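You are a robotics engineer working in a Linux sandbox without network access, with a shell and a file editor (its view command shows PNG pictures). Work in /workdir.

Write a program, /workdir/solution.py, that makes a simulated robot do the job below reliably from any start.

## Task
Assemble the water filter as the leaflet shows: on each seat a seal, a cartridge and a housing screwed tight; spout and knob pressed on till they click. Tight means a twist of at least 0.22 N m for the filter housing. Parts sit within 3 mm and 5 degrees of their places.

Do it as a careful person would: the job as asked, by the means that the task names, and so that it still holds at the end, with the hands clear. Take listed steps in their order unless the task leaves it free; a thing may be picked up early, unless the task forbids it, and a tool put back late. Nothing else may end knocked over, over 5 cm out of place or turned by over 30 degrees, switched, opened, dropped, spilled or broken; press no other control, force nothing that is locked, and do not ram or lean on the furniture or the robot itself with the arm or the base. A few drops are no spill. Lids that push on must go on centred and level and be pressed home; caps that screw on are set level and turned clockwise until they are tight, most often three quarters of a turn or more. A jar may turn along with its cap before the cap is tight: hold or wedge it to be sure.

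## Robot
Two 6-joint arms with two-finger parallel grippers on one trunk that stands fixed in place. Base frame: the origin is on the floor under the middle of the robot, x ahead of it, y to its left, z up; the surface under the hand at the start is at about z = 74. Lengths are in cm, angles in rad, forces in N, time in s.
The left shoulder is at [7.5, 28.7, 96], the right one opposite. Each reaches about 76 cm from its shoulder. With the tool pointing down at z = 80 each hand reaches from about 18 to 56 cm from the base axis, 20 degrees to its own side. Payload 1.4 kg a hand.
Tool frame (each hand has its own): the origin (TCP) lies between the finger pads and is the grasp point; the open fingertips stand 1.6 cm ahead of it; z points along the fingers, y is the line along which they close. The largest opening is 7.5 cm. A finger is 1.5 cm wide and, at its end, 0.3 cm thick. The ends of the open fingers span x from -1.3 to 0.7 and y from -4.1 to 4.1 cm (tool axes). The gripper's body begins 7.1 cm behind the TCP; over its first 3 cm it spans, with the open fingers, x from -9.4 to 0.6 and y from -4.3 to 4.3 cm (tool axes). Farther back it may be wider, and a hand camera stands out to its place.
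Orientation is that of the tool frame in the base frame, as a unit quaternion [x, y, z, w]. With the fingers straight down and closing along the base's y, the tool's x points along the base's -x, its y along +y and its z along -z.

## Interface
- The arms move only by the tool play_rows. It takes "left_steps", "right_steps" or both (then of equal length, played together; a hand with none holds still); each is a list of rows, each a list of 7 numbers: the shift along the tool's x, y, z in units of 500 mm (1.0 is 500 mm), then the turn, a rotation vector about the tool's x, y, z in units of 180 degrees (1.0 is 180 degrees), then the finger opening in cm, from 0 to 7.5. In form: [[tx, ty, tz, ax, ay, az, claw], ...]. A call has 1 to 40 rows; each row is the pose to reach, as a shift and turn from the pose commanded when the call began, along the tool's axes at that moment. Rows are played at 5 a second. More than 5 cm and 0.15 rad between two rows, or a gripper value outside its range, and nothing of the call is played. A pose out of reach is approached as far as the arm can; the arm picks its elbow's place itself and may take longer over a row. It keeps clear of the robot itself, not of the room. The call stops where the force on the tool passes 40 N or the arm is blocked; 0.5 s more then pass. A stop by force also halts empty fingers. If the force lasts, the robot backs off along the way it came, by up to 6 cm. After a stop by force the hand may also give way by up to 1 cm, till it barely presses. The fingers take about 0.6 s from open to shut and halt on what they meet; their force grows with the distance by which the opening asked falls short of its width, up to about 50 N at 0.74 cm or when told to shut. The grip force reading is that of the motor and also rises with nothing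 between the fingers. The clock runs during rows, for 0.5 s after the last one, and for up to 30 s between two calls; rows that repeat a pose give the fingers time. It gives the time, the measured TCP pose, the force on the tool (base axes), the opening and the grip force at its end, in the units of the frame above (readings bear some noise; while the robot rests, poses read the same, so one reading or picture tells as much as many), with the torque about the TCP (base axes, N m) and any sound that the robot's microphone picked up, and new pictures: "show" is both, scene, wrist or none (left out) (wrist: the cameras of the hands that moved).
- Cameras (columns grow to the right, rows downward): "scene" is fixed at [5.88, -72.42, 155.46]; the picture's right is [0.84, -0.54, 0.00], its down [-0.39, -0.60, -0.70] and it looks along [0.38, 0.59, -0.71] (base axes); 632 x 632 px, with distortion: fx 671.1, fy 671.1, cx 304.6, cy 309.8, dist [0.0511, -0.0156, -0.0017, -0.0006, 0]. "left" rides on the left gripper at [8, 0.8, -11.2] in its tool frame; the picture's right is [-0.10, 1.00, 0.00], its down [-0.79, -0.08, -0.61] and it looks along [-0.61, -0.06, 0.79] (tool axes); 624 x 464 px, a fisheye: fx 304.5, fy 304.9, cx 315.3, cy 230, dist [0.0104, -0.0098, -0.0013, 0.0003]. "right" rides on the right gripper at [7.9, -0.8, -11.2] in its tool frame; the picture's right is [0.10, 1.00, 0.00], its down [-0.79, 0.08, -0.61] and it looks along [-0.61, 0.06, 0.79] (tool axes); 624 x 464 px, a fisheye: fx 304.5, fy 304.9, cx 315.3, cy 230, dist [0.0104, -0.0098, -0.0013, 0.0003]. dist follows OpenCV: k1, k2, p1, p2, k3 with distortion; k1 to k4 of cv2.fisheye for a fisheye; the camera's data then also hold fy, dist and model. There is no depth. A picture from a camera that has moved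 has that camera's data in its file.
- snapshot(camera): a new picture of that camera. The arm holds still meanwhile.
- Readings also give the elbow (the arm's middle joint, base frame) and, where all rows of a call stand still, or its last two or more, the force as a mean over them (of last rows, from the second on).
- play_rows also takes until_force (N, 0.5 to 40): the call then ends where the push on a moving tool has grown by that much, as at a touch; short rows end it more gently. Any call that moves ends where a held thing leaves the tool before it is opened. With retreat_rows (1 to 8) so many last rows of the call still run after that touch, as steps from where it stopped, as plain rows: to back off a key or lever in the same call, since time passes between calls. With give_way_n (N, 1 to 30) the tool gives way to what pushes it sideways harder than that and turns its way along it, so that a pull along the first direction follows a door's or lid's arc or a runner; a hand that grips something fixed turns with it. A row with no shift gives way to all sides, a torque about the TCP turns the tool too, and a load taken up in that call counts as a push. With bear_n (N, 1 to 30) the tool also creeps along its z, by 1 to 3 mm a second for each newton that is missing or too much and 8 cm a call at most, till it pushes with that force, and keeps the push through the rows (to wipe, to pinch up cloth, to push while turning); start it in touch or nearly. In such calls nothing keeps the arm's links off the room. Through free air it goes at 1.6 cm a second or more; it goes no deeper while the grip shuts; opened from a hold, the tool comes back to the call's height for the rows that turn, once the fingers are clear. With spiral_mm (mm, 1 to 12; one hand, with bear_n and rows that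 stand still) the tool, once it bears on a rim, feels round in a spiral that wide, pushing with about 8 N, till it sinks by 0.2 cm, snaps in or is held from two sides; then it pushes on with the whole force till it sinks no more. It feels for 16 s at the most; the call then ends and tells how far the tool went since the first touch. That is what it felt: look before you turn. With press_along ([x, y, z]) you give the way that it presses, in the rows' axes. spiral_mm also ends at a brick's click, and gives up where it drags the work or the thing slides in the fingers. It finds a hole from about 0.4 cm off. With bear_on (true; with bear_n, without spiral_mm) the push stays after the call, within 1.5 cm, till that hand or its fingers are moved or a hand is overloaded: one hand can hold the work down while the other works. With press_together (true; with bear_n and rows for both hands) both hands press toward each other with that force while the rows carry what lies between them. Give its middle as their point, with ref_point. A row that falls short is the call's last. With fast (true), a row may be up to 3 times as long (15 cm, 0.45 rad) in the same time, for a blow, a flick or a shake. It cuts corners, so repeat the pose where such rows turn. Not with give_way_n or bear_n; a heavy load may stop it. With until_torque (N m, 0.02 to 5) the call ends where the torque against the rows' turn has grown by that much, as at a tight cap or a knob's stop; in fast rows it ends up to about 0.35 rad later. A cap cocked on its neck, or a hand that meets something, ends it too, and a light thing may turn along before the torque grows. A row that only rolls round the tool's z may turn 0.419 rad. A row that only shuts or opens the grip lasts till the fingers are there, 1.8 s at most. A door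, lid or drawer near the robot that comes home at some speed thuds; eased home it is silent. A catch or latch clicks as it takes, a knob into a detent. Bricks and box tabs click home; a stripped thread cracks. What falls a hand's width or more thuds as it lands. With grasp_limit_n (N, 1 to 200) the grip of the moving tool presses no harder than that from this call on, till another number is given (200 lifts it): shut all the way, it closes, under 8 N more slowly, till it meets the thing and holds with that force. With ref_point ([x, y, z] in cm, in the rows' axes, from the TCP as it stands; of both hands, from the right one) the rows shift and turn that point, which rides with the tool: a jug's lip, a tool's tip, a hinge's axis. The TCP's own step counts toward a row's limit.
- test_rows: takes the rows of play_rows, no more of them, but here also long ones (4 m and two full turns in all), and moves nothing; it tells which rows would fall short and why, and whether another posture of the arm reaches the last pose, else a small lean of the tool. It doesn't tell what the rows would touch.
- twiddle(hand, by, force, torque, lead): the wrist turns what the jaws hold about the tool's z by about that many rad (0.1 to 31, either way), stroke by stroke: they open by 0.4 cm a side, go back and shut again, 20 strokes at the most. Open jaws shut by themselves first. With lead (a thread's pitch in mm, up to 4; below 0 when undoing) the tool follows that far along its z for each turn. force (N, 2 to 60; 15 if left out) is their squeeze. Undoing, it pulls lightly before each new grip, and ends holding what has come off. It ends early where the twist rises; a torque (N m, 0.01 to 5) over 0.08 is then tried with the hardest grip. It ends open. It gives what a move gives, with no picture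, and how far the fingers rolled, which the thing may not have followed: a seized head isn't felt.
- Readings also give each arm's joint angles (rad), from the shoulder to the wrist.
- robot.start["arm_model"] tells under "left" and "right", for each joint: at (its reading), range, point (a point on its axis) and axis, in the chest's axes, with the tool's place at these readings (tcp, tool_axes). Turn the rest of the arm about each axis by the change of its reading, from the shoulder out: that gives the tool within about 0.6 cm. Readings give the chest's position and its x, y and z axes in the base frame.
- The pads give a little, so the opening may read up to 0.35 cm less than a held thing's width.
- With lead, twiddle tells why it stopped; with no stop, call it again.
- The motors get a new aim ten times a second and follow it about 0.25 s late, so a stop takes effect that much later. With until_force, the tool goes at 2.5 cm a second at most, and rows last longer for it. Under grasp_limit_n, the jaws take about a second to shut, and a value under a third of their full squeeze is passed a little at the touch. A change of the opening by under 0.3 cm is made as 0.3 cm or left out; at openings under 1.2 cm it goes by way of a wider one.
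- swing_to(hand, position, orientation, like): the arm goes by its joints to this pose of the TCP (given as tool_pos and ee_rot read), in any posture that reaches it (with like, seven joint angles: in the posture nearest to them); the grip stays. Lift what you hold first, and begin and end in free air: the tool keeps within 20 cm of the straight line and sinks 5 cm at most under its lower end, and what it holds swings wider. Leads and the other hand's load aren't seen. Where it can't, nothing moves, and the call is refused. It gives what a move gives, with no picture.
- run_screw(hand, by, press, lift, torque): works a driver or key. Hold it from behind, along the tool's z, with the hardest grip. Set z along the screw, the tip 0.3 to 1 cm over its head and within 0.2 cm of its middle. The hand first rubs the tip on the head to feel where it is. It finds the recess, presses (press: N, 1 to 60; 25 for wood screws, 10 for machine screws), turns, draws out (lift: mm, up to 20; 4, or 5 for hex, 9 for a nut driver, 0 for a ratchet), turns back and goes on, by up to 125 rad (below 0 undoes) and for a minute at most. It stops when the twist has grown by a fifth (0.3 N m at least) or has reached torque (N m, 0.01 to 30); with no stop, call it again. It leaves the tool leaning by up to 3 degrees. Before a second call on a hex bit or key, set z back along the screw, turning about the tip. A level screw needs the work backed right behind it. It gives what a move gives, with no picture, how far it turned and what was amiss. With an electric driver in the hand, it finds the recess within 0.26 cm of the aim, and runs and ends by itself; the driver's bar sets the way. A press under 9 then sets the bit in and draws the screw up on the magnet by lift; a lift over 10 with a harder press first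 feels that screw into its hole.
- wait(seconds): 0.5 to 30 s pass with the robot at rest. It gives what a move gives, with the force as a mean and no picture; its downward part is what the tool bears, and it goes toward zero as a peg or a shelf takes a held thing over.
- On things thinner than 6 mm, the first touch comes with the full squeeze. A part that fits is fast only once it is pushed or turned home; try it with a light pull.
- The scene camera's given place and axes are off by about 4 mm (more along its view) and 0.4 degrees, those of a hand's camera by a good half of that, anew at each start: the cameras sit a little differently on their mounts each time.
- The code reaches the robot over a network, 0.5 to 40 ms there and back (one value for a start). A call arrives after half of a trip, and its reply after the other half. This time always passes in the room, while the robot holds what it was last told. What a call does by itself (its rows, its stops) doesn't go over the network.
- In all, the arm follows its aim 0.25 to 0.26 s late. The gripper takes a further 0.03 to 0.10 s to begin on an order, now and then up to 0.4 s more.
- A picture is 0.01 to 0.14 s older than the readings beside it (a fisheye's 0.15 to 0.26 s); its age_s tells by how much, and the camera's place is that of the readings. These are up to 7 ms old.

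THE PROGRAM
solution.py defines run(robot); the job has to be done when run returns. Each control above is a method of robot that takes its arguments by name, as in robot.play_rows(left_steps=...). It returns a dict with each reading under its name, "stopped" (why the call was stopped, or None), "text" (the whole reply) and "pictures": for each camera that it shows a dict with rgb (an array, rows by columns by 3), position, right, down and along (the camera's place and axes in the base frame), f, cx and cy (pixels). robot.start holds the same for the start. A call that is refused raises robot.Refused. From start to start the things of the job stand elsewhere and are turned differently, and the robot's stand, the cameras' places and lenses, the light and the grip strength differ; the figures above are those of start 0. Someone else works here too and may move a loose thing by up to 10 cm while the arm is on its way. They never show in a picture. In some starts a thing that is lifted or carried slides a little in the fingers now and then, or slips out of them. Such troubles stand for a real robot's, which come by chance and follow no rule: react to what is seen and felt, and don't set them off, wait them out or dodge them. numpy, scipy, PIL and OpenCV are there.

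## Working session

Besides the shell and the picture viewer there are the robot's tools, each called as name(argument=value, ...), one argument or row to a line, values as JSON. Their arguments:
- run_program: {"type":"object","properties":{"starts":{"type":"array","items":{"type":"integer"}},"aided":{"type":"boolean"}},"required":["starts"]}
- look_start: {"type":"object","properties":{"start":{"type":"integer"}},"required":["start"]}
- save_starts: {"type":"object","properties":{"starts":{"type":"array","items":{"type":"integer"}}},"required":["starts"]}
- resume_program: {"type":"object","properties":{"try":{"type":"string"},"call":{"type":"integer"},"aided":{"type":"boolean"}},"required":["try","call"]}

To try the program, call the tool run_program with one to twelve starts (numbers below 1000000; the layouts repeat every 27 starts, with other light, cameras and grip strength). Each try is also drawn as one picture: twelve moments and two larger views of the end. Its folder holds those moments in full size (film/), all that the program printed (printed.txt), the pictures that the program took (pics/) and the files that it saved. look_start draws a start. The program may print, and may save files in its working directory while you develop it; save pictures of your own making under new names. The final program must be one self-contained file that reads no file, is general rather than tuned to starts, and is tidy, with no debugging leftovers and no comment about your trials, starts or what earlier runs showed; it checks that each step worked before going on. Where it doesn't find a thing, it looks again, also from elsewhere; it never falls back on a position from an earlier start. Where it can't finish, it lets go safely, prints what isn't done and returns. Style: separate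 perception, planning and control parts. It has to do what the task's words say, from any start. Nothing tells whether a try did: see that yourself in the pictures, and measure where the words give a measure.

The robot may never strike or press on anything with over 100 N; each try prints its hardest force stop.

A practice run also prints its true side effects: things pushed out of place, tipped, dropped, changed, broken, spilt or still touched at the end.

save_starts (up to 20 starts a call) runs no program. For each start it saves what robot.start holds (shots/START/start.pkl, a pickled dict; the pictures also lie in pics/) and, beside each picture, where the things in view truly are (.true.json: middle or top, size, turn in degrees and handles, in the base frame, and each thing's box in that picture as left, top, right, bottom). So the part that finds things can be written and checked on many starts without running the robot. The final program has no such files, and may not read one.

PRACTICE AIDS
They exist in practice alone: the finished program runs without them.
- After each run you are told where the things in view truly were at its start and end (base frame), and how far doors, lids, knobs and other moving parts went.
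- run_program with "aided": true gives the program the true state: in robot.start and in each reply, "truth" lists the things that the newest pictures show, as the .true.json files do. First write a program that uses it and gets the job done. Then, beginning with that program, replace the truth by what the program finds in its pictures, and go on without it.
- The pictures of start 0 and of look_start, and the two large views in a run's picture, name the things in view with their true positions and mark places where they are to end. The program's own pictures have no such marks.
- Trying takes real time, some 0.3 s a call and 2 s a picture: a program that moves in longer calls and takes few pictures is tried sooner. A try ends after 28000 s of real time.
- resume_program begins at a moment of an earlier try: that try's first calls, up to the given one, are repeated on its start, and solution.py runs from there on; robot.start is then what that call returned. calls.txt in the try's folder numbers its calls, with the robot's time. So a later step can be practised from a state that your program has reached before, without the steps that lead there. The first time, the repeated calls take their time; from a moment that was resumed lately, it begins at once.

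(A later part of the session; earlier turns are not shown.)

```bash
cd /workdir && cat src/e_plan.py src/j_task.py
```

```text
# ======================================================================================
# Planning: grasps, and the way of a part to its site
# ======================================================================================

def finger_balls():
    """Balls that fill one finger: centre, radius and the room that each should have."""
    rows = []
    for z, near, far, thick, count in ((1.45, 0.5, -0.5, 0.3, 3), (0.7, 0.55, -1.1, 0.42, 3), (0, 0.6, -1.6, 0.55, 4),
                                       (-0.7, 0.65, -2.0, 0.65, 4), (-1.4, 0.65, -2.4, 0.75, 4),
                                       (-2.4, 0.6, -3.1, 1.15, 4), (-3.6, 0.5, -4.1, 1.6, 4),
                                       (-4.8, 0.3, -5.6, 2.0, 4), (-6, 0.1, -7.8, 2.4, 5)):
        rows += [[x, 0.08 + thick / 2, z, thick / 2, 0.4 + 0.1 * (1.45 - z)] for x in np.linspace(near, far, count)]
    return np.array(rows)


FINGER = finger_balls()
PALM = np.vstack([balls(1.6, box_corners((-7.8, -4.4, -0.9), (-3, 0, 3), (-8.6,))),
                  balls(3.3, box_corners((-4.4,), (0,), (-12, -16))),
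                  balls(1.0, box_corners((0, 2.2, 4.4, 6.6), (0,), (-12.4,)))])
CAMERA = balls(0.65, box_corners((-0.5, 0.5), (-0.5, 0.5), (-0.3, -1.55)))
LINKS = ((2, balls(4.0, np.linspace([6, 0, 6], [20, 0, 6], 3))), (3, balls(4.5, 0 * X)), (4, balls(3.8, [0 * X, 5 * X])))
NO_LOAD = np.zeros((0, 4))
STANDOFF, LIFT = 4.5, 4.0
RELAY = 2.0       # the price of setting a part down and taking it anew


def backed(tool, distance=STANDOFF):
    return tool @ pose(p=-distance * Z)


def arm_balls(model, q, opening, load=NO_LOAD):
    """Centres of the balls that fill an arm at each of many postures, their radii and the room they want."""
    frames = model.frames(q)
    half = np.broadcast_to(opening, q.shape[:-1])[..., None, None] / 2
    fingers = [apply(frames[-1], (FINGER[:, :3] + half * Y) * [1, side, 1]) for side in (1, -1)]
    others = [(frames[-1], np.vstack([PALM, load])), (frames[-1] @ model.mount, CAMERA)]
    others += [(frames[j], link) for j, link in LINKS]
    radii = np.concatenate([FINGER[:, 3]] * 2 + [link[:, 3] for _, link in others])
    room = np.r_[FINGER[:, 4], FINGER[:, 4], np.full(len(radii) - 2 * len(FINGER), 1.6)]
    return np.concatenate(fingers + [apply(T, link[:, :3]) for T, link in others], -2), radii, room


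def reach_price(model, poses):
    """What it costs to work near the arm's limits; the last axis but two lists poses that go together."""
    q, margin = model.solve(poses)
    folded = ((q[..., 3] > -22 * DEG) & (abs(q[..., 5]) > 80 * DEG)).any(-1)      # the wrist follows poorly there
    return np.where(margin.min(-1) > 0.06, (np.maximum(0.3 - margin.min(-1), 0) / 0.22) ** 2 + 1.5 * folded, np.inf)


def room_price(model, poses, opening, solids, slack=0.0):
    """What it costs to work close to other things."""
    points, radii, room = arm_balls(model, model.solve(poses)[0], opening[:, None])
    share = np.minimum((clearance(points, radii, solids, 1.6) + slack) / room, 1)
    worst = share.min((-1, -2))
    return np.where(worst > 0.1, 2 * (1 - worst) ** 2 + (1 - share[:, 0]).sum(-1) / 20, np.inf)


def work_prices(model, tools, opening, prices, solids, stations, slack=0.0):
    """Adds the prices of reach and of room for tool poses; `stations` gives the poses that go with each."""
    prices = np.array(np.broadcast_to(prices, tools.shape[:-2]), float)
    opening = np.broadcast_to(opening, prices.shape)
    open_ = np.isfinite(prices)
    prices[open_] += reach_price(model, stations(tools[open_]))
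    if solids is not None:
        which = np.argwhere(np.isfinite(prices))
        for batch in np.array_split(which, 1 + len(which) // 150):
            at = tuple(batch.T)
            prices[at] += room_price(model, stations(tools[at]), opening[at], solids, slack)
    return prices


@dataclass(eq=False)
class Stop:
    """Poses in which a part may be taken or left, the price of each, and how far it is lifted there."""
    poses: np.ndarray
    price: object = 0.0
    lift: float = LIFT
    slack: float = 0.0        # by this much the fingers may crowd their surround
    site: Site = None

    def passes(self, tools):
        """The poses that a grasp passes: at the part, backed off from it and lifted with it."""
        return np.stack([tools, backed(tools, 1.2), backed(tools), shifted(tools, self.lift / 2 * Z),
                         shifted(tools, self.lift * Z)], -3)

    def rate(self, model, kind, grasps, solids):
        """For each grasp the best tool pose here and its price. Without solids only the reach counts."""
        poses = (self.poses[:, None] @ pose(ROUND)).reshape(-1, 4, 4) if kind.round else self.poses
        holds = grasps.poses
        if self.site and kind is SEAL:
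            holds = np.array([hooking(hold, inv(hold), pose(), 0, 0.3) for hold in holds])
        tools = poses @ holds[:, None]
        askew, dip, camera_on_top = abs(tools[..., 2, 1]), -tools[..., 2, 2], tools[..., 2, 0] > 0.2
        prices = np.where((dip > -0.02) & (askew < 0.65), self.price + grasps.price[:, None] + 1.5 * askew ** 2, np.inf)
        if self.site:
            out_of_sight = angle_between(inv(grasps.poses @ model.mount)[:, None, :3, 3], Z) > 38 * DEG
            prices = np.where(camera_on_top | out_of_sight, np.inf, prices + 9 * np.maximum(0.6 - dip, 0))
        prices = work_prices(model, tools, grasps.opening[:, None], prices, solids, self.passes, self.slack)
        best = np.arange(len(tools)), prices.argmin(1)
        return tools[best], prices[best]


def site_stop(world, site):
    if site.kind is SEAL:
        return Stop(site.pose(world.base.pose, NECK_TOP)[None], lift=2.5, slack=0.2, site=site)
    T, lift = site.pose(world.base.pose, site.rest), site.entry - site.rest + 1.5
    if site.kind.round:
        return Stop(T[None], lift=lift, site=site)
    yaw = heading(T[:3, 0]) + np.radians(np.arange(-180, 180, 10))
    swivel = abs(wrap(yaw) - heading(T[:3, 0]))
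    prices = np.where(abs(wrap(yaw)) < 140 * DEG, 0.3 * swivel, np.inf)
    return Stop(pose(rz(yaw), T[:3, 3]), prices, lift, site=site)


def spare_spots(world, solids, count=16):
    """Well spread points of the table with room round them, near enough to one of the arms."""
    points = world.table[(world.table[:, 0] > 27) & (norm(abs(world.table[:, :2]) - [6, 29]) < 56)]
    room = np.min([clearance(points + height * Z, 0, solids[len(FURNITURE):], 12) for height in (1, 6)], 0)
    spots = []
    while len(spots) < count and room.max(initial=0) > 4.5:
        best = np.argmax(room - 0.06 * abs(points[:, 1]))
        if room[best] > 4.5:
            spots.append(points[best])
        room[norm(points - points[best]) < 7] = 0
    return spots


def table_stops(world, kind, solids, may_lie):
    """All the ways in which a part may be left on the table."""
    stops = []
    for spot, rest in itertools.product(spare_spots(world, solids), kind.rests):
        standing = rest[2, 2] > 0.9
        rest = shifted(rest, 0.4 * (kind is SEAL) * Z - apply(rest, kind.centre) * [1, 1, 0])
        for T in pose(ROUND[:1] if standing else ROUND[::2], spot) @ rest:
            room = clearance(apply(T, kind.balls[:, :3]), kind.balls[:, 3], solids[1:], 4).min()
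            if room > 1.5 and (standing or may_lie):
                price = 0.2 * (4 - room) + 0.6 * (not standing) + 2 * (kind is SEAL)
                stops.append(Stop(T[None], price, slack=0.1))
    return stops


@dataclass
class Leg:
    """One carry: who takes the part how, and where it goes."""
    price: float
    side: str
    thing: Thing
    width: float
    opening: float
    take: np.ndarray          # the tool's poses
    leave: np.ndarray
    lift: float
    stop: Stop


def cheapest_route(costs):
    """From costs by arm, stop and grasp: the price and the legs (arm, grasp, from, to) from stop 0 to stop 1."""
    value = np.full(costs.shape[1], np.inf)
    value[1] = 0
    for _ in range(4):
        leave = costs + value[:, None]
        take = costs + leave.min(1)[:, None]
        value[2:] = take.min((0, 2))[2:] + RELAY
    legs, here = [], 0
    while here != 1 and len(legs) < 4:
        arm, grasp = np.unravel_index(take[:, here].argmin(), take[:, here].shape)
        legs.append((arm, grasp, here, leave[arm, :, grasp].argmin()))
        here = legs[-1][-1]
    return take[:, 0].min(), legs


def plan_leg(world, models, thing, site, holder=None, grasp=None, direct=True):
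    """The first leg of a part's cheapest way to its site, or None. A holder and its grasp may be given."""
    kind, solids = thing.kind, world.solids(thing)
    grasps = kind.grasps if holder is None else grasp + kind.grasps
    goal = site_stop(world, site)
    lift = goal.lift + 1 if norm((thing.pose - site.pose(world.base.pose, 0))[:2, 3]) < 2 else LIFT
    stops = [Stop(thing.pose[None], lift=lift, slack=0.2), goal]
    rated, exact = {}, set()

    def costs():
        for a, s in itertools.product(range(2), range(len(stops))):
            if (a, s) not in rated:
                rated[a, s] = stops[s].rate(models[SIDES[a]], kind, grasps, None)
        table = np.array([[rated[a, s][1] for s in range(len(stops))] for a in range(2)])
        if holder is not None:
            table[:, 0], table[SIDES.index(holder), 0, 0] = np.inf, 0
            table[SIDES.index(holder), 1, 0] += 0 if direct else 20
        return table

    while True:
        price, legs = cheapest_route(costs())
        rough = {(a, s) for a, _, *ends in legs for s in ends} - exact
        if np.isfinite(price) and rough:
            for a, s in rough:
                rated[a, s] = stops[s].rate(models[SIDES[a]], kind, grasps, solids)
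            exact |= rough
        elif price > RELAY + 0.5 and len(stops) == 2 and (spare := table_stops(world, kind, solids, kind in (HOUSING, SPOUT))):
            stops += spare
        elif np.isfinite(price):
            a, g, _, s = legs[0]
            return Leg(price, SIDES[a], thing, grasps.width[g], grasps.opening[g], rated[a, 0][0][g], rated[a, s][0][g],
                       lift, stops[s])
        else:
            return None


def plan_take(models, thing, solids, grasps):
    """The best way to take a part up, wherever it is to go; its price may be infinite."""
    legs = []
    for side, model in models.items():
        tools, prices = Stop(thing.pose[None], slack=0.2).rate(model, thing.kind, grasps, solids)
        g = prices.argmin()
        legs.append(Leg(prices[g], side, thing, grasps.width[g], grasps.opening[g], tools[g], None, LIFT, None))
    return min(legs, key=lambda leg: leg.price)


def plan_rescue(world, models, thing):
    """The way to take up a part that is hard to get at, or None."""
    leg = plan_take(models, thing, world.solids(thing), thing.kind.far or thing.kind.grasps)
    return leg if np.isfinite(leg.price) else None


def hemmed_in(world, models, thing):
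    """Whether a part is out of the usual reach, or would be much harder to take once the filter has grown."""
    now, later = [plan_take(models, thing, world.solids(thing) + more, thing.kind.grasps).price
                  for more in ([], world.coming(thing.kind))]
    return np.isinf(later) or later > now + 1.5


def plan_rest(world, models, side, thing, grasp):
    """The leg that takes a held part to a free place on the table where it is easy to take again."""
    kind, legs = thing.kind, []
    solids = world.solids(thing) + world.coming(kind)
    for stop in table_stops(world, kind, solids, may_lie=True):
        (tool,), (price,) = stop.rate(models[side], kind, grasp, solids)
        legs.append(Leg(price, side, thing, grasp.width[0], grasp.opening[0], None, tool, LIFT, stop))
    legs = sorted((leg for leg in legs if np.isfinite(leg.price)), key=lambda leg: leg.price)[:8]
    if not legs:
        raise Mishap(f"there is no place to leave the {kind.name}")
    return min(legs, key=lambda leg: leg.price + min(
        plan_take(models, Thing(kind, leg.leave @ inv(grasp.poses[0])), solids, kind.grasps).price, 20))


# ======================================================================================
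# The task
# ======================================================================================

ATTEMPTS = 7
FINISHES = {SEAL: settle_seal, HOUSING: screw_tight, KNOB: press_home, SPOUT: press_home}


def choose_leg(rig, site):
    """The best way to bring any loose part of the right kind to a site."""
    world = rig.world
    for searched in (False, True):
        legs = [plan_leg(world, rig.models, thing, site) for thing in world.all(LOOSE, kind=site.kind)]
        legs = legs if any(legs) else [plan_rescue(world, rig.models, thing) for thing in world.all(LOOSE, kind=site.kind)]
        if any(legs):
            return min(filter(None, legs), key=lambda leg: leg.price)
        if not searched and world.lacks(site.kind):
            rig.search(site.kind)
    raise Mishap(f"no {site.kind.name} was found within reach")


def choose_rescue(rig):
    """The best way to take up any part that is hemmed in, or None."""
    things = [thing for thing in rig.world.all(LOOSE) if thing.kind.grasps and hemmed_in(rig.world, rig.models, thing)]
    legs = [plan_rescue(rig.world, rig.models, thing) for thing in things]
    return min(filter(None, legs), key=lambda leg: leg.price, default=None)


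def fetch(rig, choose):
    """Takes a chosen part in hand, after checking from above that all is still in its place."""
    leg = choose()
    for _ in range(4):
        if leg is None:
            return
        arm, place = rig.arms[leg.side], leg.thing.centre
        view = next(rig.views(arm, place, leg.thing, backed(leg.take), leg.opening))
        if review(rig.world, view):
            leg = choose()
        if leg and leg.side == arm.side and leg.opening == arm.opening and norm(leg.thing.centre - place) < 4:
            return pick_up(rig, leg, view)
    raise Mishap("things do not stay in their places")


def deliver(rig, arm, site, direct):
    """Takes the held part to its site, or to a place on the table where it can be taken in a better way."""
    world, thing = rig.world, arm.load
    for _ in range(4):
        leg = site and plan_leg(world, rig.models, thing, site, arm.side, arm.grasp, direct)
        leg = leg or plan_rest(world, rig.models, arm.side, thing, arm.grasp)
        grip, goal = arm.grip, leg.leave @ arm.grip
        for view in rig.views(arm, goal[:3, 3], like=leg.leave):
            changed = review(world, view)
            base = sight_base(world, view) if leg.stop.site else world.base.pose
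            if base is not None:
                break
        else:
            raise Mishap("the filter base is not in sight")
        distance, angle = gap(grip, arm.grip)
        if not changed and distance < 0.6 and angle < 8 * DEG:
            leg.leave = goal @ inv(arm.grip)
            return put_on(rig, arm, leg, base) if leg.stop.site else set_down(rig, arm, leg)
    raise Mishap("things do not stay in their places")


def holder(rig):
    """The arm that holds a part, if any. A part that has slipped out is noted as lost."""
    for arm in rig.arms.values():
        if arm.load and arm.holds:
            return arm
        if arm.load:
            arm.load.pose = arm.tool @ arm.grip
            arm.load.pose[2, 3], arm.load.state = TABLE, LOST
            arm.load = None
    return None


def fit(rig, site):
    """Fits one part and tells whether that worked."""
    failures = 0
    for attempt in range(ATTEMPTS):
        try:
            for _ in range(4):
                if site.thing is None:
                    if not holder(rig):
                        fetch(rig, partial(choose_leg, rig, site))
                        failures = 0
                    deliver(rig, holder(rig), site, direct=failures < 2)
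            if site.thing is None:
                raise Mishap(f"the {site.kind.name} finds no way to its site")
            FINISHES.get(site.kind, confirm_seated)(rig, rig.busy, site)
            return True
        except Mishap as mishap:
            print(f"{site.name}, attempt {attempt + 1}: {mishap}")
            failures += 1
    return False


def empty_hands(rig):
    for _ in range(3):
        try:
            if arm := holder(rig):
                deliver(rig, arm, None, direct=False)
        except Mishap as mishap:
            print(f"setting a part aside: {mishap}")


def bring_forward(rig):
    """Lays those parts out in the open that could not be taken well when their turn comes."""
    for _ in range(ATTEMPTS):
        try:
            fetch(rig, partial(choose_rescue, rig))
            if not holder(rig):
                return
        except Mishap as mishap:
            print(f"bringing a part forward: {mishap}")
        empty_hands(rig)


def farthest_first(world, sites):
    """Sites in such an order that no part is carried over those that have been fitted."""
    places = [thing.centre for thing in world.all(LOOSE) if any(thing.kind is site.kind for site in sites)]
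    source = np.mean(places, 0) if places else world.base.centre
    return sorted(sites, key=lambda site: -norm(site.pose(world.base.pose, 0)[:3, 3] - source))


def assemble(rig, sites, done):
    """Follows the leaflet. The middle housing goes first, while there is room to turn it."""
    seals, cartridges, housings = sites[:3], sites[3:6], sites[6:9]
    bring_forward(rig)
    for step in (seals, cartridges, housings[1:2], housings[::2], sites[9:10], sites[10:]):
        for site in farthest_first(rig.world, step):
            inside = [other for other in seals + cartridges if site in housings and (other.spot == site.spot).all()]
            if done.issuperset(inside) and fit(rig, site):
                done.add(site)
            empty_hands(rig)


def run(robot):
    rig, sites, done = Rig(robot), [Site(*row) for row in SITES], set()
    try:
        rig.survey()
        assemble(rig, sites, done)
        for arm in rig.arms.values():
            rig.park(arm)
    except Mishap as mishap:
        print(f"stopped: {mishap}")
    missing = [site.name for site in sites if site not in done]
    print("Not done: " + ", ".join(missing) if missing else "The water filter is assembled.")
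```

```bash
cd /workdir && cat src/d2_find.py src/f_paths.py
```

```text
# ======================================================================================
# Perception: finding and following the things
# ======================================================================================

WOOD_RGB = np.array([140.0, 100, 68])
HANDS = {"left": 1, "right": -1}


class Chart:
    """The table from above: for each colour and height, the share of the views that show it there."""

    def __init__(self, views, centre=(55, 0), half=(45, 70), cell=0.5):
        self.views, self.cell = views, cell
        x, y = [c + np.arange(-h, h + cell / 2, cell) for c, h in zip(centre, half)]
        self.points = np.stack(np.meshgrid(x, y, [TABLE], indexing="ij"), -1)[:, :, 0]
        self.labels = [view.colours() for view in views]
        self.allowed = np.ones(self.points.shape[:2], bool)
        self.pixels = {}

    def share(self, colour, height):
        level = round(2 * height) / 2
        if level not in self.pixels:
            self.pixels[level] = [np.int16(np.clip(view.project(self.points + level * Z).round(), -1, 9999))
                                  for view in self.views]
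        labels = np.array([cv2.remap(image, pixels, None, cv2.INTER_NEAREST)
                           for image, pixels in zip(self.labels, self.pixels[level])])
        return np.float32((labels & colour > 0).sum(0) / ((labels > 0).sum(0) + min(0.1 * len(labels), 0.5)))

    def explain(self, thing):
        """Takes a known thing out of the views, so that it is neither found again nor in the way."""
        if thing.kind in (SEAL_REST, HOLDER):
            return
        hulls = [solid.surface(0.3) for solid in thing.solids]
        for view, labels in zip(self.views, self.labels):
            labels[view.silhouette(hulls) & ((labels & RED == 0) | (thing.kind is SEAL))] = 0

    def disc(self, diameter):
        return cv2.getStructuringElement(cv2.MORPH_ELLIPSE, (int(diameter / self.cell) | 1,) * 2)

    def off_table(self):
        """The wide areas that are not table: floor, walls and the leaflet."""
        foreign = cv2.medianBlur(np.uint8(self.share(FOREIGN, 0) > 0.55), 5)
        return cv2.morphologyEx(foreign, cv2.MORPH_OPEN, np.ones((25, 25), np.uint8)) > 0

    def matcher(self, colour, solids):
        """For any turn, a map of how well a coloured piece's section fits there and stands out from its surround."""
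        height = np.mean([solid.frame[2, 3] for solid in solids])
        radius = max(norm(solid.surface(0)[:, :2]).max() for solid in solids)
        belt = max(1.2, max(solid.half[:2].min() for solid in solids) * 0.7)
        size = int((radius + belt + 1) / self.cell)
        steps = np.arange(-size, size + 1) * self.cell
        grid = np.stack(np.meshgrid(steps, steps, height + np.array([-0.4, 0, 0.4]), indexing="ij"), -1)
        distance = np.min([solid.distance(grid) for solid in solids], (0, 3))
        inside, around = [np.float32(m / m.sum()) for m in (distance < 0.12, (distance > 0.85) & (distance < 0.85 + belt))]
        share = self.share(colour, height)
        spill = share + 0.3 * (self.share(SEEN, height) == 0).astype(np.float32)
        share, spill = [cv2.GaussianBlur(m, (0, 0), (belt - 0.9) / 2 / self.cell) for m in (share, spill)]
        return lambda yaw: cv2.filter2D(share, -1, spun(inside, yaw)) - cv2.filter2D(spill, -1, spun(around, yaw))

    def candidates(self, kind, count):
        """The poses at rest that agree best with a kind's colours, and their scores."""
        found = []
        for rest, floor in itertools.product(kind.rests, kind.floors):
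            bonus = 0.12 * (kind is KNOB and rest[2, 2] > 0.9)
            rest = shifted(rest, floor * Z - apply(rest, kind.centre) * [1, 1, 0])
            matchers = [self.matcher(colour, [solid.moved(rest) for solid in solids]) for colour, solids in kind.paints]
            for yaw in [0] if kind.round and rest[2, 2] > 0.9 else np.arange(0, 360, 10):
                score = self.allowed * np.mean([matcher(yaw) for matcher in matchers], 0)
                for _ in range(2):
                    _, best, _, peak = cv2.minMaxLoc(score)
                    found.append((best + bonus * (best > 0.1), pose(rz(yaw * DEG), self.points[peak[::-1]]) @ rest))
                    cv2.circle(score, peak, int(3 / self.cell), 0, -1)
        chosen = []
        for score, T in sorted(found, key=lambda f: -f[0]):
            if len(chosen) < count and score > 0.12 and not any(alike(kind, T, other) for _, other in chosen):
                chosen.append((score, T))
        return [(score, T) for score, T in chosen if score > chosen[0][0] - 0.25]


def spun(pattern, degrees):
    middle = (len(pattern) - 1) / 2
    return cv2.warpAffine(pattern, cv2.getRotationMatrix2D((middle, middle), float(degrees), 1), pattern.shape)


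def alike(kind, A, B):
    shift = apply(A, kind.centre) - apply(B, kind.centre)
    angle = angle_between(A[:3, 2], B[:3, 2]) if kind.round else gap(A, B)[1]
    return norm(shift[:2]) < (6 if kind is BASE else 2) and abs(shift[2]) < 0.7 and angle < 25 * DEG


def fit_resting(view, kind, guess, blockers, slack=1.0, search=0.0):
    """The pose of a thing that lies near a guess, after a coarse search as far as asked."""
    frame = pose(p=apply(guess, kind.centre))
    pixel = norm(frame[:3, 3] - view.eye) / view.f
    if search:
        swing = 0 if kind.round and abs(guess[2, 2]) > 0.9 else 0.14
        step = max(4 * pixel, search / 7)
        poses = variations(guess, frame, (0, 0, swing, search, search, 0), (1, 1, 0.07, step, step, 1))
        guess = best_of(view, kind.outline, guess, poses, step / pixel)[0]
        frame = pose(p=apply(guess, kind.centre))
    tilt = (0.08 if kind is SPOUT else 0.015) * slack
    widths = (9, 6, 4, 3, 2) if pixel < 0.09 else (6, 4, 3, 2)
    return fit_pose(view, kind.outline, guess, (tilt, tilt, 0.15, 0.8, 0.8, 0.3 * slack), widths, frame, blockers)


def share_in_view(view, thing, blockers):
    points = thing.kind.outline(apply(inv(thing.pose), view.eye)).moved(thing.pose).points
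    return (view.shows(points) & ~hidden(points, view.eye, blockers)).mean()


def rests_under_seals(world):
    """Likely poses of the seal rest, with scores: the seals lie along it, one of them on its middle."""
    places = [seal.pose[:3, 3] for seal in world.all(LOOSE, kind=SEAL)]
    return [(0.4, pose(rz(heading(b - a)), [a[0], a[1], TABLE])) for a, b in itertools.permutations(places, 2)]


def find(world, chart, kind):
    """The best supported thing of a kind that the views show besides the known things, if any."""
    best, least = None, 0.8
    guesses = chart.candidates(kind, 8 if kind is SPOUT else 4)
    for score, guess in guesses + (rests_under_seals(world) if kind is SEAL_REST else []):
        thing = Thing(kind, guess)
        blockers = world.blockers(thing)
        sharpness = [share_in_view(view, thing, blockers) ** 2 * view.f / norm(thing.centre - view.eye)
                     for view in chart.views]
        fits = [fit_resting(chart.views[i], kind, guess, blockers) for i in np.argsort(sharpness)[::-1][:3]]
        fits = [fit for fit in fits if fit.in_view > 0.3]
        if fits:
            centres = np.array([apply(fit.pose, kind.centre) for fit in fits])
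            scatter = norm(centres - np.median(centres, 0))
            merit = score + np.mean([fit.support for fit in fits]) - 0.15 * scatter.mean()
            fit = fits[np.argmax([fit.support for fit in fits] - 0.2 * scatter)]
            twin = any(alike(kind, fit.pose, other.pose) for other in world.all(LOOSE, FITTED, kind=kind))
            if merit > least and fit.support > kind.sure and not twin:
                best, least = Thing(kind, fit.pose), merit
    return best


def chart_of(world, views):
    chart = Chart(views)
    for thing in world.all(LOOSE, FITTED):
        chart.explain(thing)
    chart.allowed = ~chart.off_table()
    return chart


def complete(world, chart):
    """Adds the things that the world lacks, as far as the chart shows them; tells whether there were any."""
    added = False
    for kind in INVENTORY:
        while world.lacks(kind) and (thing := find(world, chart, kind)):
            world.add(thing)
            chart.explain(thing)
            added = True
    return added


def map_table(world, chart):
    """Notes where the leaflet stands and how far the table reaches."""
    beyond = chart.points[~chart.allowed]
    beyond = beyond[(beyond[:, 0] > world.base.pose[0, 3]) & (abs(beyond[:, 1]) < 45)]
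    if len(beyond):
        foot = beyond[beyond[:, 0] < beyond[:, 0].min() + 7]
        leaflet = box((0, 12), (foot[:, 1].min() - 1, foot[:, 1].max() + 1), (0, 32))
        world.walls = FURNITURE + [leaflet.moved(pose(ry(15 * DEG), [foot[:, 0].min(), 0, TABLE]))]
    foreign = cv2.morphologyEx(np.uint8(chart.share(FOREIGN, 0) > 0.55), cv2.MORPH_OPEN, chart.disc(3))
    world.table = chart.points[::4, ::4][cv2.dilate(foreign, chart.disc(13))[::4, ::4] == 0]


def levelled(base):
    return pose(rz(heading(base[:3, 0])), [base[0, 3], base[1, 3], BASE_LEVEL])


def fit_base(view, guess, blockers, tilt, shift, width):
    """The filter base near a guess. Its near side shows two edges, so either may lead the way."""
    frame, spread, fits = pose(p=guess[:3, 3]), [tilt] * 3 + [shift] * 3, []
    for outline, reach in itertools.product((base_body_outline, deck_outline), (width, width / 2)):
        rough = fit_pose(view, outline, guess, spread, (reach, 0.7 * reach, 5), frame, blockers).pose
        fits.append(fit_pose(view, base_outline, guess, spread, (6, 4, 3, 2), frame,
                             [*blockers, *Thing(BASE, rough).solids[1:]], rough))
        if fits[-1].support > 0.9:
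            break
    return max(fits, key=lambda fit: fit.support)


def find_base(view, near, radius, blockers=()):
    """The filter base within some distance of a place, in a view whose camera may be several degrees off."""
    chart = Chart([view], near[:2], (radius + 22, radius + 22), 1.0)
    chart.allowed = norm(chart.points[..., :2] - near[:2]) < radius
    best = None
    for _, guess in chart.candidates(BASE, 4):
        fit = fit_base(view, guess, blockers, 0.06, 2.0, 18)
        if fit.in_view > 0.4 and fit.support > (best.support if best else 0.75):
            best = fit
        if best and best.support > 0.9:
            break
    return best


def first_sight(models, views, scene):
    """Finds the filter base and notes each arm's sightings of it; gives its place and the doubt in it, or None."""
    chart = Chart(views + [scene], cell=1.0)
    chart.allowed = abs(chart.points[..., 1]) < 45
    for _, guess in chart.candidates(BASE, 6):
        fits = {view: fit for view in views if (fit := find_base(view, guess[:3, 3], 10))}
        if len(fits) > 1:
            break
    else:
        return None
    base = levelled(max(fits.values(), key=lambda fit: fit.support * fit.in_view).pose)
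    for view, fit in fits.items():
        if gap(fit.pose, base)[1] < 0.4:
            note_sighting(models[view.side], view, fit)
    base = calibrate(list(models.values()), base, 10)
    for view in views:
        view.camera = models[view.side].camera(view.joints)
        if view not in fits:
            note_sighting(models[view.side], view, fit_base(view, base, (), 0.03, 1.5, 14))
    fit = fit_base(scene, base, (), 0.02, 1.5, 16)
    if fit.support > 0.55 and fit.in_view > 0.5:
        ray = fit.pose[:3, 3] - scene.eye
        return levelled(shifted(fit.pose, ray / ray[2] * (BASE_LEVEL - fit.pose[2, 3]))), 0.6
    return base, 5


def note_sighting(model, view, fit):
    if fit.support > 0.8 and fit.in_view > 0.4:
        noise = np.linalg.inv(fit.information) + np.diag([0.003] * 3 + [0.12] * 3) ** 2
        model.sightings.append((view.joints, inv(view.camera) @ fit.pose, np.linalg.cholesky(np.linalg.inv(noise)).T))


def aim_scene(scene, base, blockers=()):
    """Shifts the scene camera to where it sees the filter base at its known place."""
    fit = fit_base(scene, base, blockers, 0.005, 0.8, 12)
    if fit.support > 0.55 and fit.in_view > 0.3:
        scene.camera = shifted(scene.camera, base[:3, 3] - fit.pose[:3, 3])


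def calibrate(models, anchor, doubt):
    """Fits the errors of the arms to their sightings of the filter base; gives its place near the anchor."""
    def placed(x):
        return shifted(anchor @ pose(rz(x[2] * DEG)), [x[0], x[1], 0])

    def residual(x):
        misses = [x[:3] / doubt]
        for model, parameters in zip(models, x[3:].reshape(len(models), -1)):
            model.set_parameters(parameters)
            misses += [(parameters - model.PRIOR) / model.SPREAD, model.misses(placed(x)).ravel()]
        return np.concatenate(misses)

    x = np.concatenate([np.zeros(3)] + [model.parameters for model in models])
    while True:
        x = gauss_newton(residual, x, 3)
        residual(x)
        sizes = [norm(model.misses(placed(x))) for model in models]
        worst = np.argmax([size.max(initial=0) for size in sizes])
        if sizes[worst].max(initial=0) < 8:
            return placed(x)
        del models[worst].sightings[np.argmax(sizes[worst])]


class Eyes:
    """Turns the robot's pictures into views, with each camera's colours and mount set right."""

    def __init__(self, start, models):
        self.models, self.gains = models, {}
        for side, model in models.items():
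            view = View(start["pictures"][side], model.mount)
            fit = fit_pose(view, partial(finger_outline, HANDS[side]), pose(), [0.005] * 3 + [0.25] * 3,
                           (14, 8, 5, 3, 2), view.camera)
            if fit.support > 0.6:
                model.mount = inv(fit.pose) @ model.mount

    def view(self, name, picture, reading):
        joints = {side: model.motor_state(reading) for side, model in self.models.items()}
        arms = [solid for side in SIDES if side != name for solid in arm_solids(self.models[side], joints[side])]
        if name in SIDES:
            model = self.models[name]
            tool = model.tool(joints[name])
            hulls = [apply(tool, hull) for hull in gripper_hulls(HANDS[name], reading[name + "_opening"])]
            view = View(picture, model.camera(joints[name]), gripper=hulls, arms=arms)
            view.side, view.joints, view.tool = name, joints[name], tool
        else:
            view = View(picture, camera_pose(picture), arms=arms)
        if name not in self.gains:
            self.gains[name] = wood_gain(view)
        view.gain = self.gains[name]
        return view


def wood_gain(view):
    """The factors for red, green and blue that give the table its usual colour."""
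    points = box_corners(np.arange(30, 70), np.arange(-45, 45), [TABLE])
    rgb = view.sample(view.rgb, view.project(points))[view.shows(points)] + 1.0
    wood = rgb[(abs(np.log(rgb[:, 0] / rgb[:, 1]) - 0.38) < 0.27) & (abs(np.log(rgb[:, 1] / rgb[:, 2]) - 0.5) < 0.42)]
    return np.float32(WOOD_RGB / np.median(wood, 0) if len(wood) > 50 else np.ones(3))


# ======================================================================================
# Planning: where to look from, how to get there and how to turn a part on its site
# ======================================================================================

VIEW_TURNS = (ROUND[:, None, None] @ ry(-np.radians([0, 15, 30, 45, 58]))[:, None] @ DOWN
              @ rz(np.radians([0, -45, 45, -90, 90]))).reshape(-1, 3, 3)
EXITS = box_corners((0, 5), (0, 4, 9, 15, 24), (0, 8, 18))      # back along the fingers, up, in toward the shoulder
CRUISE = TABLE + 11.5     # no loose thing is as tall as this, seen or not
STROKE_STEP = 5 * DEG
# The fingertips' way at a seal that hangs on its neck: distances from the axis and heights over the deck.
PUSH_IN = ((4.7, 4), (4.7, 0.3), (2.7, 0.3), (3.3, 0.5), (3.3, 4))
DRAW_DOWN = ((1.95, 5), (1.95, 2.7), (1.95, 1.45), (2.8, 1.25), (2.55, 0.5), (2.7, 4))
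SURVEY = (((24, 12, 110), 5, 34), ((39, 16, 102), -8, 30), ((42, 44, 104), -62, 38), ((22, 38, 110), -12, 44))
SURVEY_SHIFTS = ((0, 0, 0), (-2, -5, 3))


def viewpoint(eye, bearing, dip):
    """The pose of a hand's camera that looks down by an angle; its pictures are upside down."""
    return pose(rz(bearing) @ ry(dip) @ np.array([Y, Z, X]).T, eye)


def survey_poses(model, shift):
    """Tool poses from which a hand's camera sees the table; SURVEY lists the left one's eye, bearing and dip."""
    hand = HANDS[model.side]
    return [viewpoint(np.add(eye, shift) * [1, hand, 1], hand * bearing * DEG, dip * DEG) @ inv(model.mount)
            for eye, bearing, dip in SURVEY]


def parking(side):
    return pose(DOWN, [25, 45 * HANDS[side], 98])


def plan_view(model, target, distance, like, solids, screens, load=NO_LOAD, unlike=()):
    """The price and the tool's pose for a clear look at a point: near one posture, and away from earlier eyes."""
    tools = np.concatenate([backed(pose(VIEW_TURNS, target), distance * k) for k in (1, 1.4)])
    prices = reach_price(model, tools[:, None])
    tools, prices = tools[np.isfinite(prices)], prices[np.isfinite(prices)]
    if not len(tools):
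        return np.inf, None
    q, eyes = model.solve(tools)[0], (tools @ model.mount)[:, :3, 3]
    points, radii, _ = arm_balls(model, q, WIDEST, load)
    room = clearance(points, radii, solids, 3).min(1)
    low = np.maximum(CRUISE - (points[..., 2] - radii).min(1), 0)
    marks = target + 2 * np.vstack([spokes(4), Z])
    rays = marks[:, None] + np.linspace(0.1, 0.8, 12)[:, None] * (eyes[:, None, None] - marks[:, None])
    screened = (clearance(rays, 0, screens, 0.1).min(-1) < 0).mean(-1)
    sight = eyes - target
    prices += (np.where(room > 1, 3 - room, np.inf) + 0.3 * low + 4 * screened + 0.05 * norm(sight)
               + 5 * np.maximum(0.62 - unit(sight)[:, 2], 0) + 0.6 * norm(q - like))
    for eye in unlike:
        prices += 5 * np.maximum(1 - angle_between(sight, eye - target) / (45 * DEG), 0)
    return prices.min(), tools[prices.argmin()]


def sweep_prices(model, starts, ends, opening, load, solids):
    """For straight moves of the joints: the price of each, and the least room on it."""
    q = starts[:, None] + np.linspace(0, 1, 15)[:, None] * (ends - starts)[:, None]
    points, radii, _ = arm_balls(model, q, opening, load)
    room = clearance(points, radii, solids, 3)
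    steps = np.diff(points, axis=1)
    crowded = 30 * (1 - np.minimum(room[:, 1:], room[:, :-1]) / 3) ** 2
    low = 3 * np.clip((CRUISE - (points[:, 1:, :, 2] + points[:, :-1, :, 2]) / 2 + radii) / 3, 0, 1)
    prices = norm(steps).mean(-1) + (norm(steps) * crowded).max(-1) + (norm(steps[..., :2]) * low).max(-1)
    return prices.sum(1), room.min((1, 2))


def exits(model, q):
    """Postures that lead up and out of the clutter round a posture."""
    tool = model.tool(q)
    inward = unit((model.true.origin - tool[:3, 3]) * [1, 1, 0])
    postures, margin = model.solve(shifted(tool, EXITS[1:] @ [-tool[:3, 2], Z, inward]))
    raised = q - np.outer([0, 0.2, 0.45], np.eye(6)[1])
    return np.vstack([raised, postures[margin > 0.05]])


def plan_transit(model, start, goal, opening, load, solids):
    """Postures that lead from one posture to another, above and round all that is known."""
    sweep = partial(sweep_prices, model, opening=opening, load=load, solids=solids)
    ways = [exits(model, end) for end in (start, goal)]
    (out, out_room), (into, in_room) = [sweep(np.tile(way[0], (len(way), 1)), way) for way in ways]
    if in_room[0] < -0.5:
        raise Mishap("there is no room for the hand")
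    places = [model.tool(way)[:, :3, 3] for way in ways]
    bounds = out[:, None] + into + 0.8 * norm(places[0][:, None] - places[1])
    order = np.argsort(bounds, None)
    best, least = None, np.inf
    for batch in np.array_split(order, 1 + len(order) // 30):
        i, j = np.unravel_index(batch, bounds.shape)
        if bounds[i[0], j[0]] > least:
            break
        prices, room = sweep(ways[0][i], ways[1][j])
        room = np.min([room, out_room[i], in_room[j]], 0)
        prices = np.where(room > min(0.4, out_room[0], in_room[0]) - 0.4, prices + out[i] + into[j], np.inf)
        if prices.min() < least:
            best, least = (i[prices.argmin()], j[prices.argmin()]), prices.min()
    if best is None:
        raise Mishap("there is no free way for the arm")
    return [start] + [ways[k][i] for k, i in enumerate(best) if i] + [goal]


def paced(model, postures, step=4.0, turn=0.135):
    """Rows that lead through postures, slowing down at each."""
    rows = []
    for a, b in itertools.pairwise(postures):
        fine = np.linspace(0, 1, 41)
        tools = model.nominal.tool(a + fine[:, None] * (b - a))
        moves = inv(tools[:-1]) @ tools[1:]
        effort = np.maximum(norm(moves[:, :3, 3]) / step, norm(rotvec(moves[:, :3, :3])) / turn)
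        effort = np.r_[0, np.cumsum(np.maximum(effort, abs(b - a).max() / 40 / 0.2) + 1e-6)]
        pace = np.r_[0.5, np.ones(int(effort[-1])), 0.5]
        rows += list(a + np.interp(np.cumsum(pace) / pace.sum() * effort[-1], effort, fine)[:, None] * (b - a))
    return rows


def aligned(tool, grip, goal):
    """The pose near a tool's pose that puts the held part's axis and origin on those of a goal."""
    held = tool @ grip
    tool = turned(tool, turn_onto(held[:3, 2], goal[:3, 2]), held[:3, 3])
    return shifted(tool, goal[:3, 3] - held[:3, 3])


def hooking(tool, grip, neck_top, pull, height):
    """The tool's pose with a seal's far side hanging over a neck, pulled toward the fingers by some way."""
    held = tool @ grip
    out = tool[:3, 1] * np.sign(tool[:3, 1] @ (tool[:3, 3] - held[:3, 3]))
    out, up = unit(out * [1, 1, 0]), neck_top[:3, 2]
    tool = aligned(tool, grip, pose(turn_onto(Z, unit(up - 0.19 * out)), neck_top[:3, 3] + pull * out))
    lowest = np.vstack([apply(tool, box_corners((-0.65, 0.65), (0,), (1.6,))), (tool @ grip)[:3, 3] + 2.6 * out + 0.5 * up])
    return shifted(tool, (height - ((lowest - neck_top[:3, 3]) @ up).min()) * up)


@dataclass
class Stroke:
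    """One turn of a part on its site, from gripping it to letting go."""
    price: float
    side: str
    angle: float
    tools: np.ndarray
    width: float
    opening: float


def plan_stroke(model, thing, angle, solids):
    """A stroke that turns a part about its axis by as much of an angle as the arm can, or None."""
    grasps, way = thing.kind.turning, np.copysign(STROKE_STEP, angle)
    tools = thing.pose @ pose(rz(np.arange(72) * way))[:, None] @ grasps.poses
    prices = work_prices(model, tools, grasps.opening, grasps.price, solids, lambda T: T[:, None])
    ends = prices + work_prices(model, tools, grasps.opening, np.where(np.isfinite(prices), 0, np.inf), solids,
                                lambda T: np.stack([backed(T, STANDOFF / 2), backed(T)], 1))
    starts = ends.copy()
    if thing.kind is SPOUT:
        starts[np.cos(np.arange(72) * way) < -0.1] = np.inf
    wanted = min(int(np.ceil(abs(angle) / STROKE_STEP)), 44)
    best, worst = None, prices
    for steps in range(wanted + 1):
        worst = np.maximum(worst, np.roll(prices, -steps, 0))
        total = worst + (starts + np.roll(ends, -steps, 0)) / 4 + 4 * np.log((wanted + 0.2) / (steps + 0.2))
        i, g = np.unravel_index(total.argmin(), total.shape)
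        if total[i, g] < (best.price if best else np.inf) and (steps or not wanted):
            size = min(abs(angle), steps * STROKE_STEP)
            turns = i * way + np.linspace(0, np.sign(angle) * size, int(np.ceil(size / 0.125)) + 1)
            best = Stroke(total[i, g], model.side, size, thing.pose @ pose(rz(turns)) @ grasps.poses[g],
                          grasps.width[g], grasps.opening[g])
    return best


def swivel(world, thing):
    """The turn that points a part along the filter base, by way of the side that is away from the robot."""
    return 0.0 if thing.kind.round else heading(world.base.pose[:3, 0]) - heading(thing.pose[:3, 0])


def plan_touch(model, seat, side, stations, solids):
    """The price and the poses that lead the shut fingertips through stations on one side of a seat."""
    turns = rz(heading(side)) @ ROUND[:, None] @ ry(-np.radians([0, 10, 20, 30, 38, 45, 52])) @ DOWN
    turns = turns.reshape(-1, 3, 3)
    tips = seat + (abs(side @ turns) @ [0.65, 0.4, 0])[:, None] * side + 0.65 * abs(turns[:, 2, :1]) * Z
    tools, shifts = backed(pose(turns, tips), 1.6), np.array(stations) @ [side, Z]
    prices = 2 * (1 - abs(side @ turns)[:, 1]) - turns[:, 2, 0]
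    prices = work_prices(model, tools, 0, prices, solids, lambda T: shifted(T[:, None], shifts[[-2, 0, 1, -1]]), 0.1)
    return prices.min(), shifted(tools[prices.argmin()], shifts)
```

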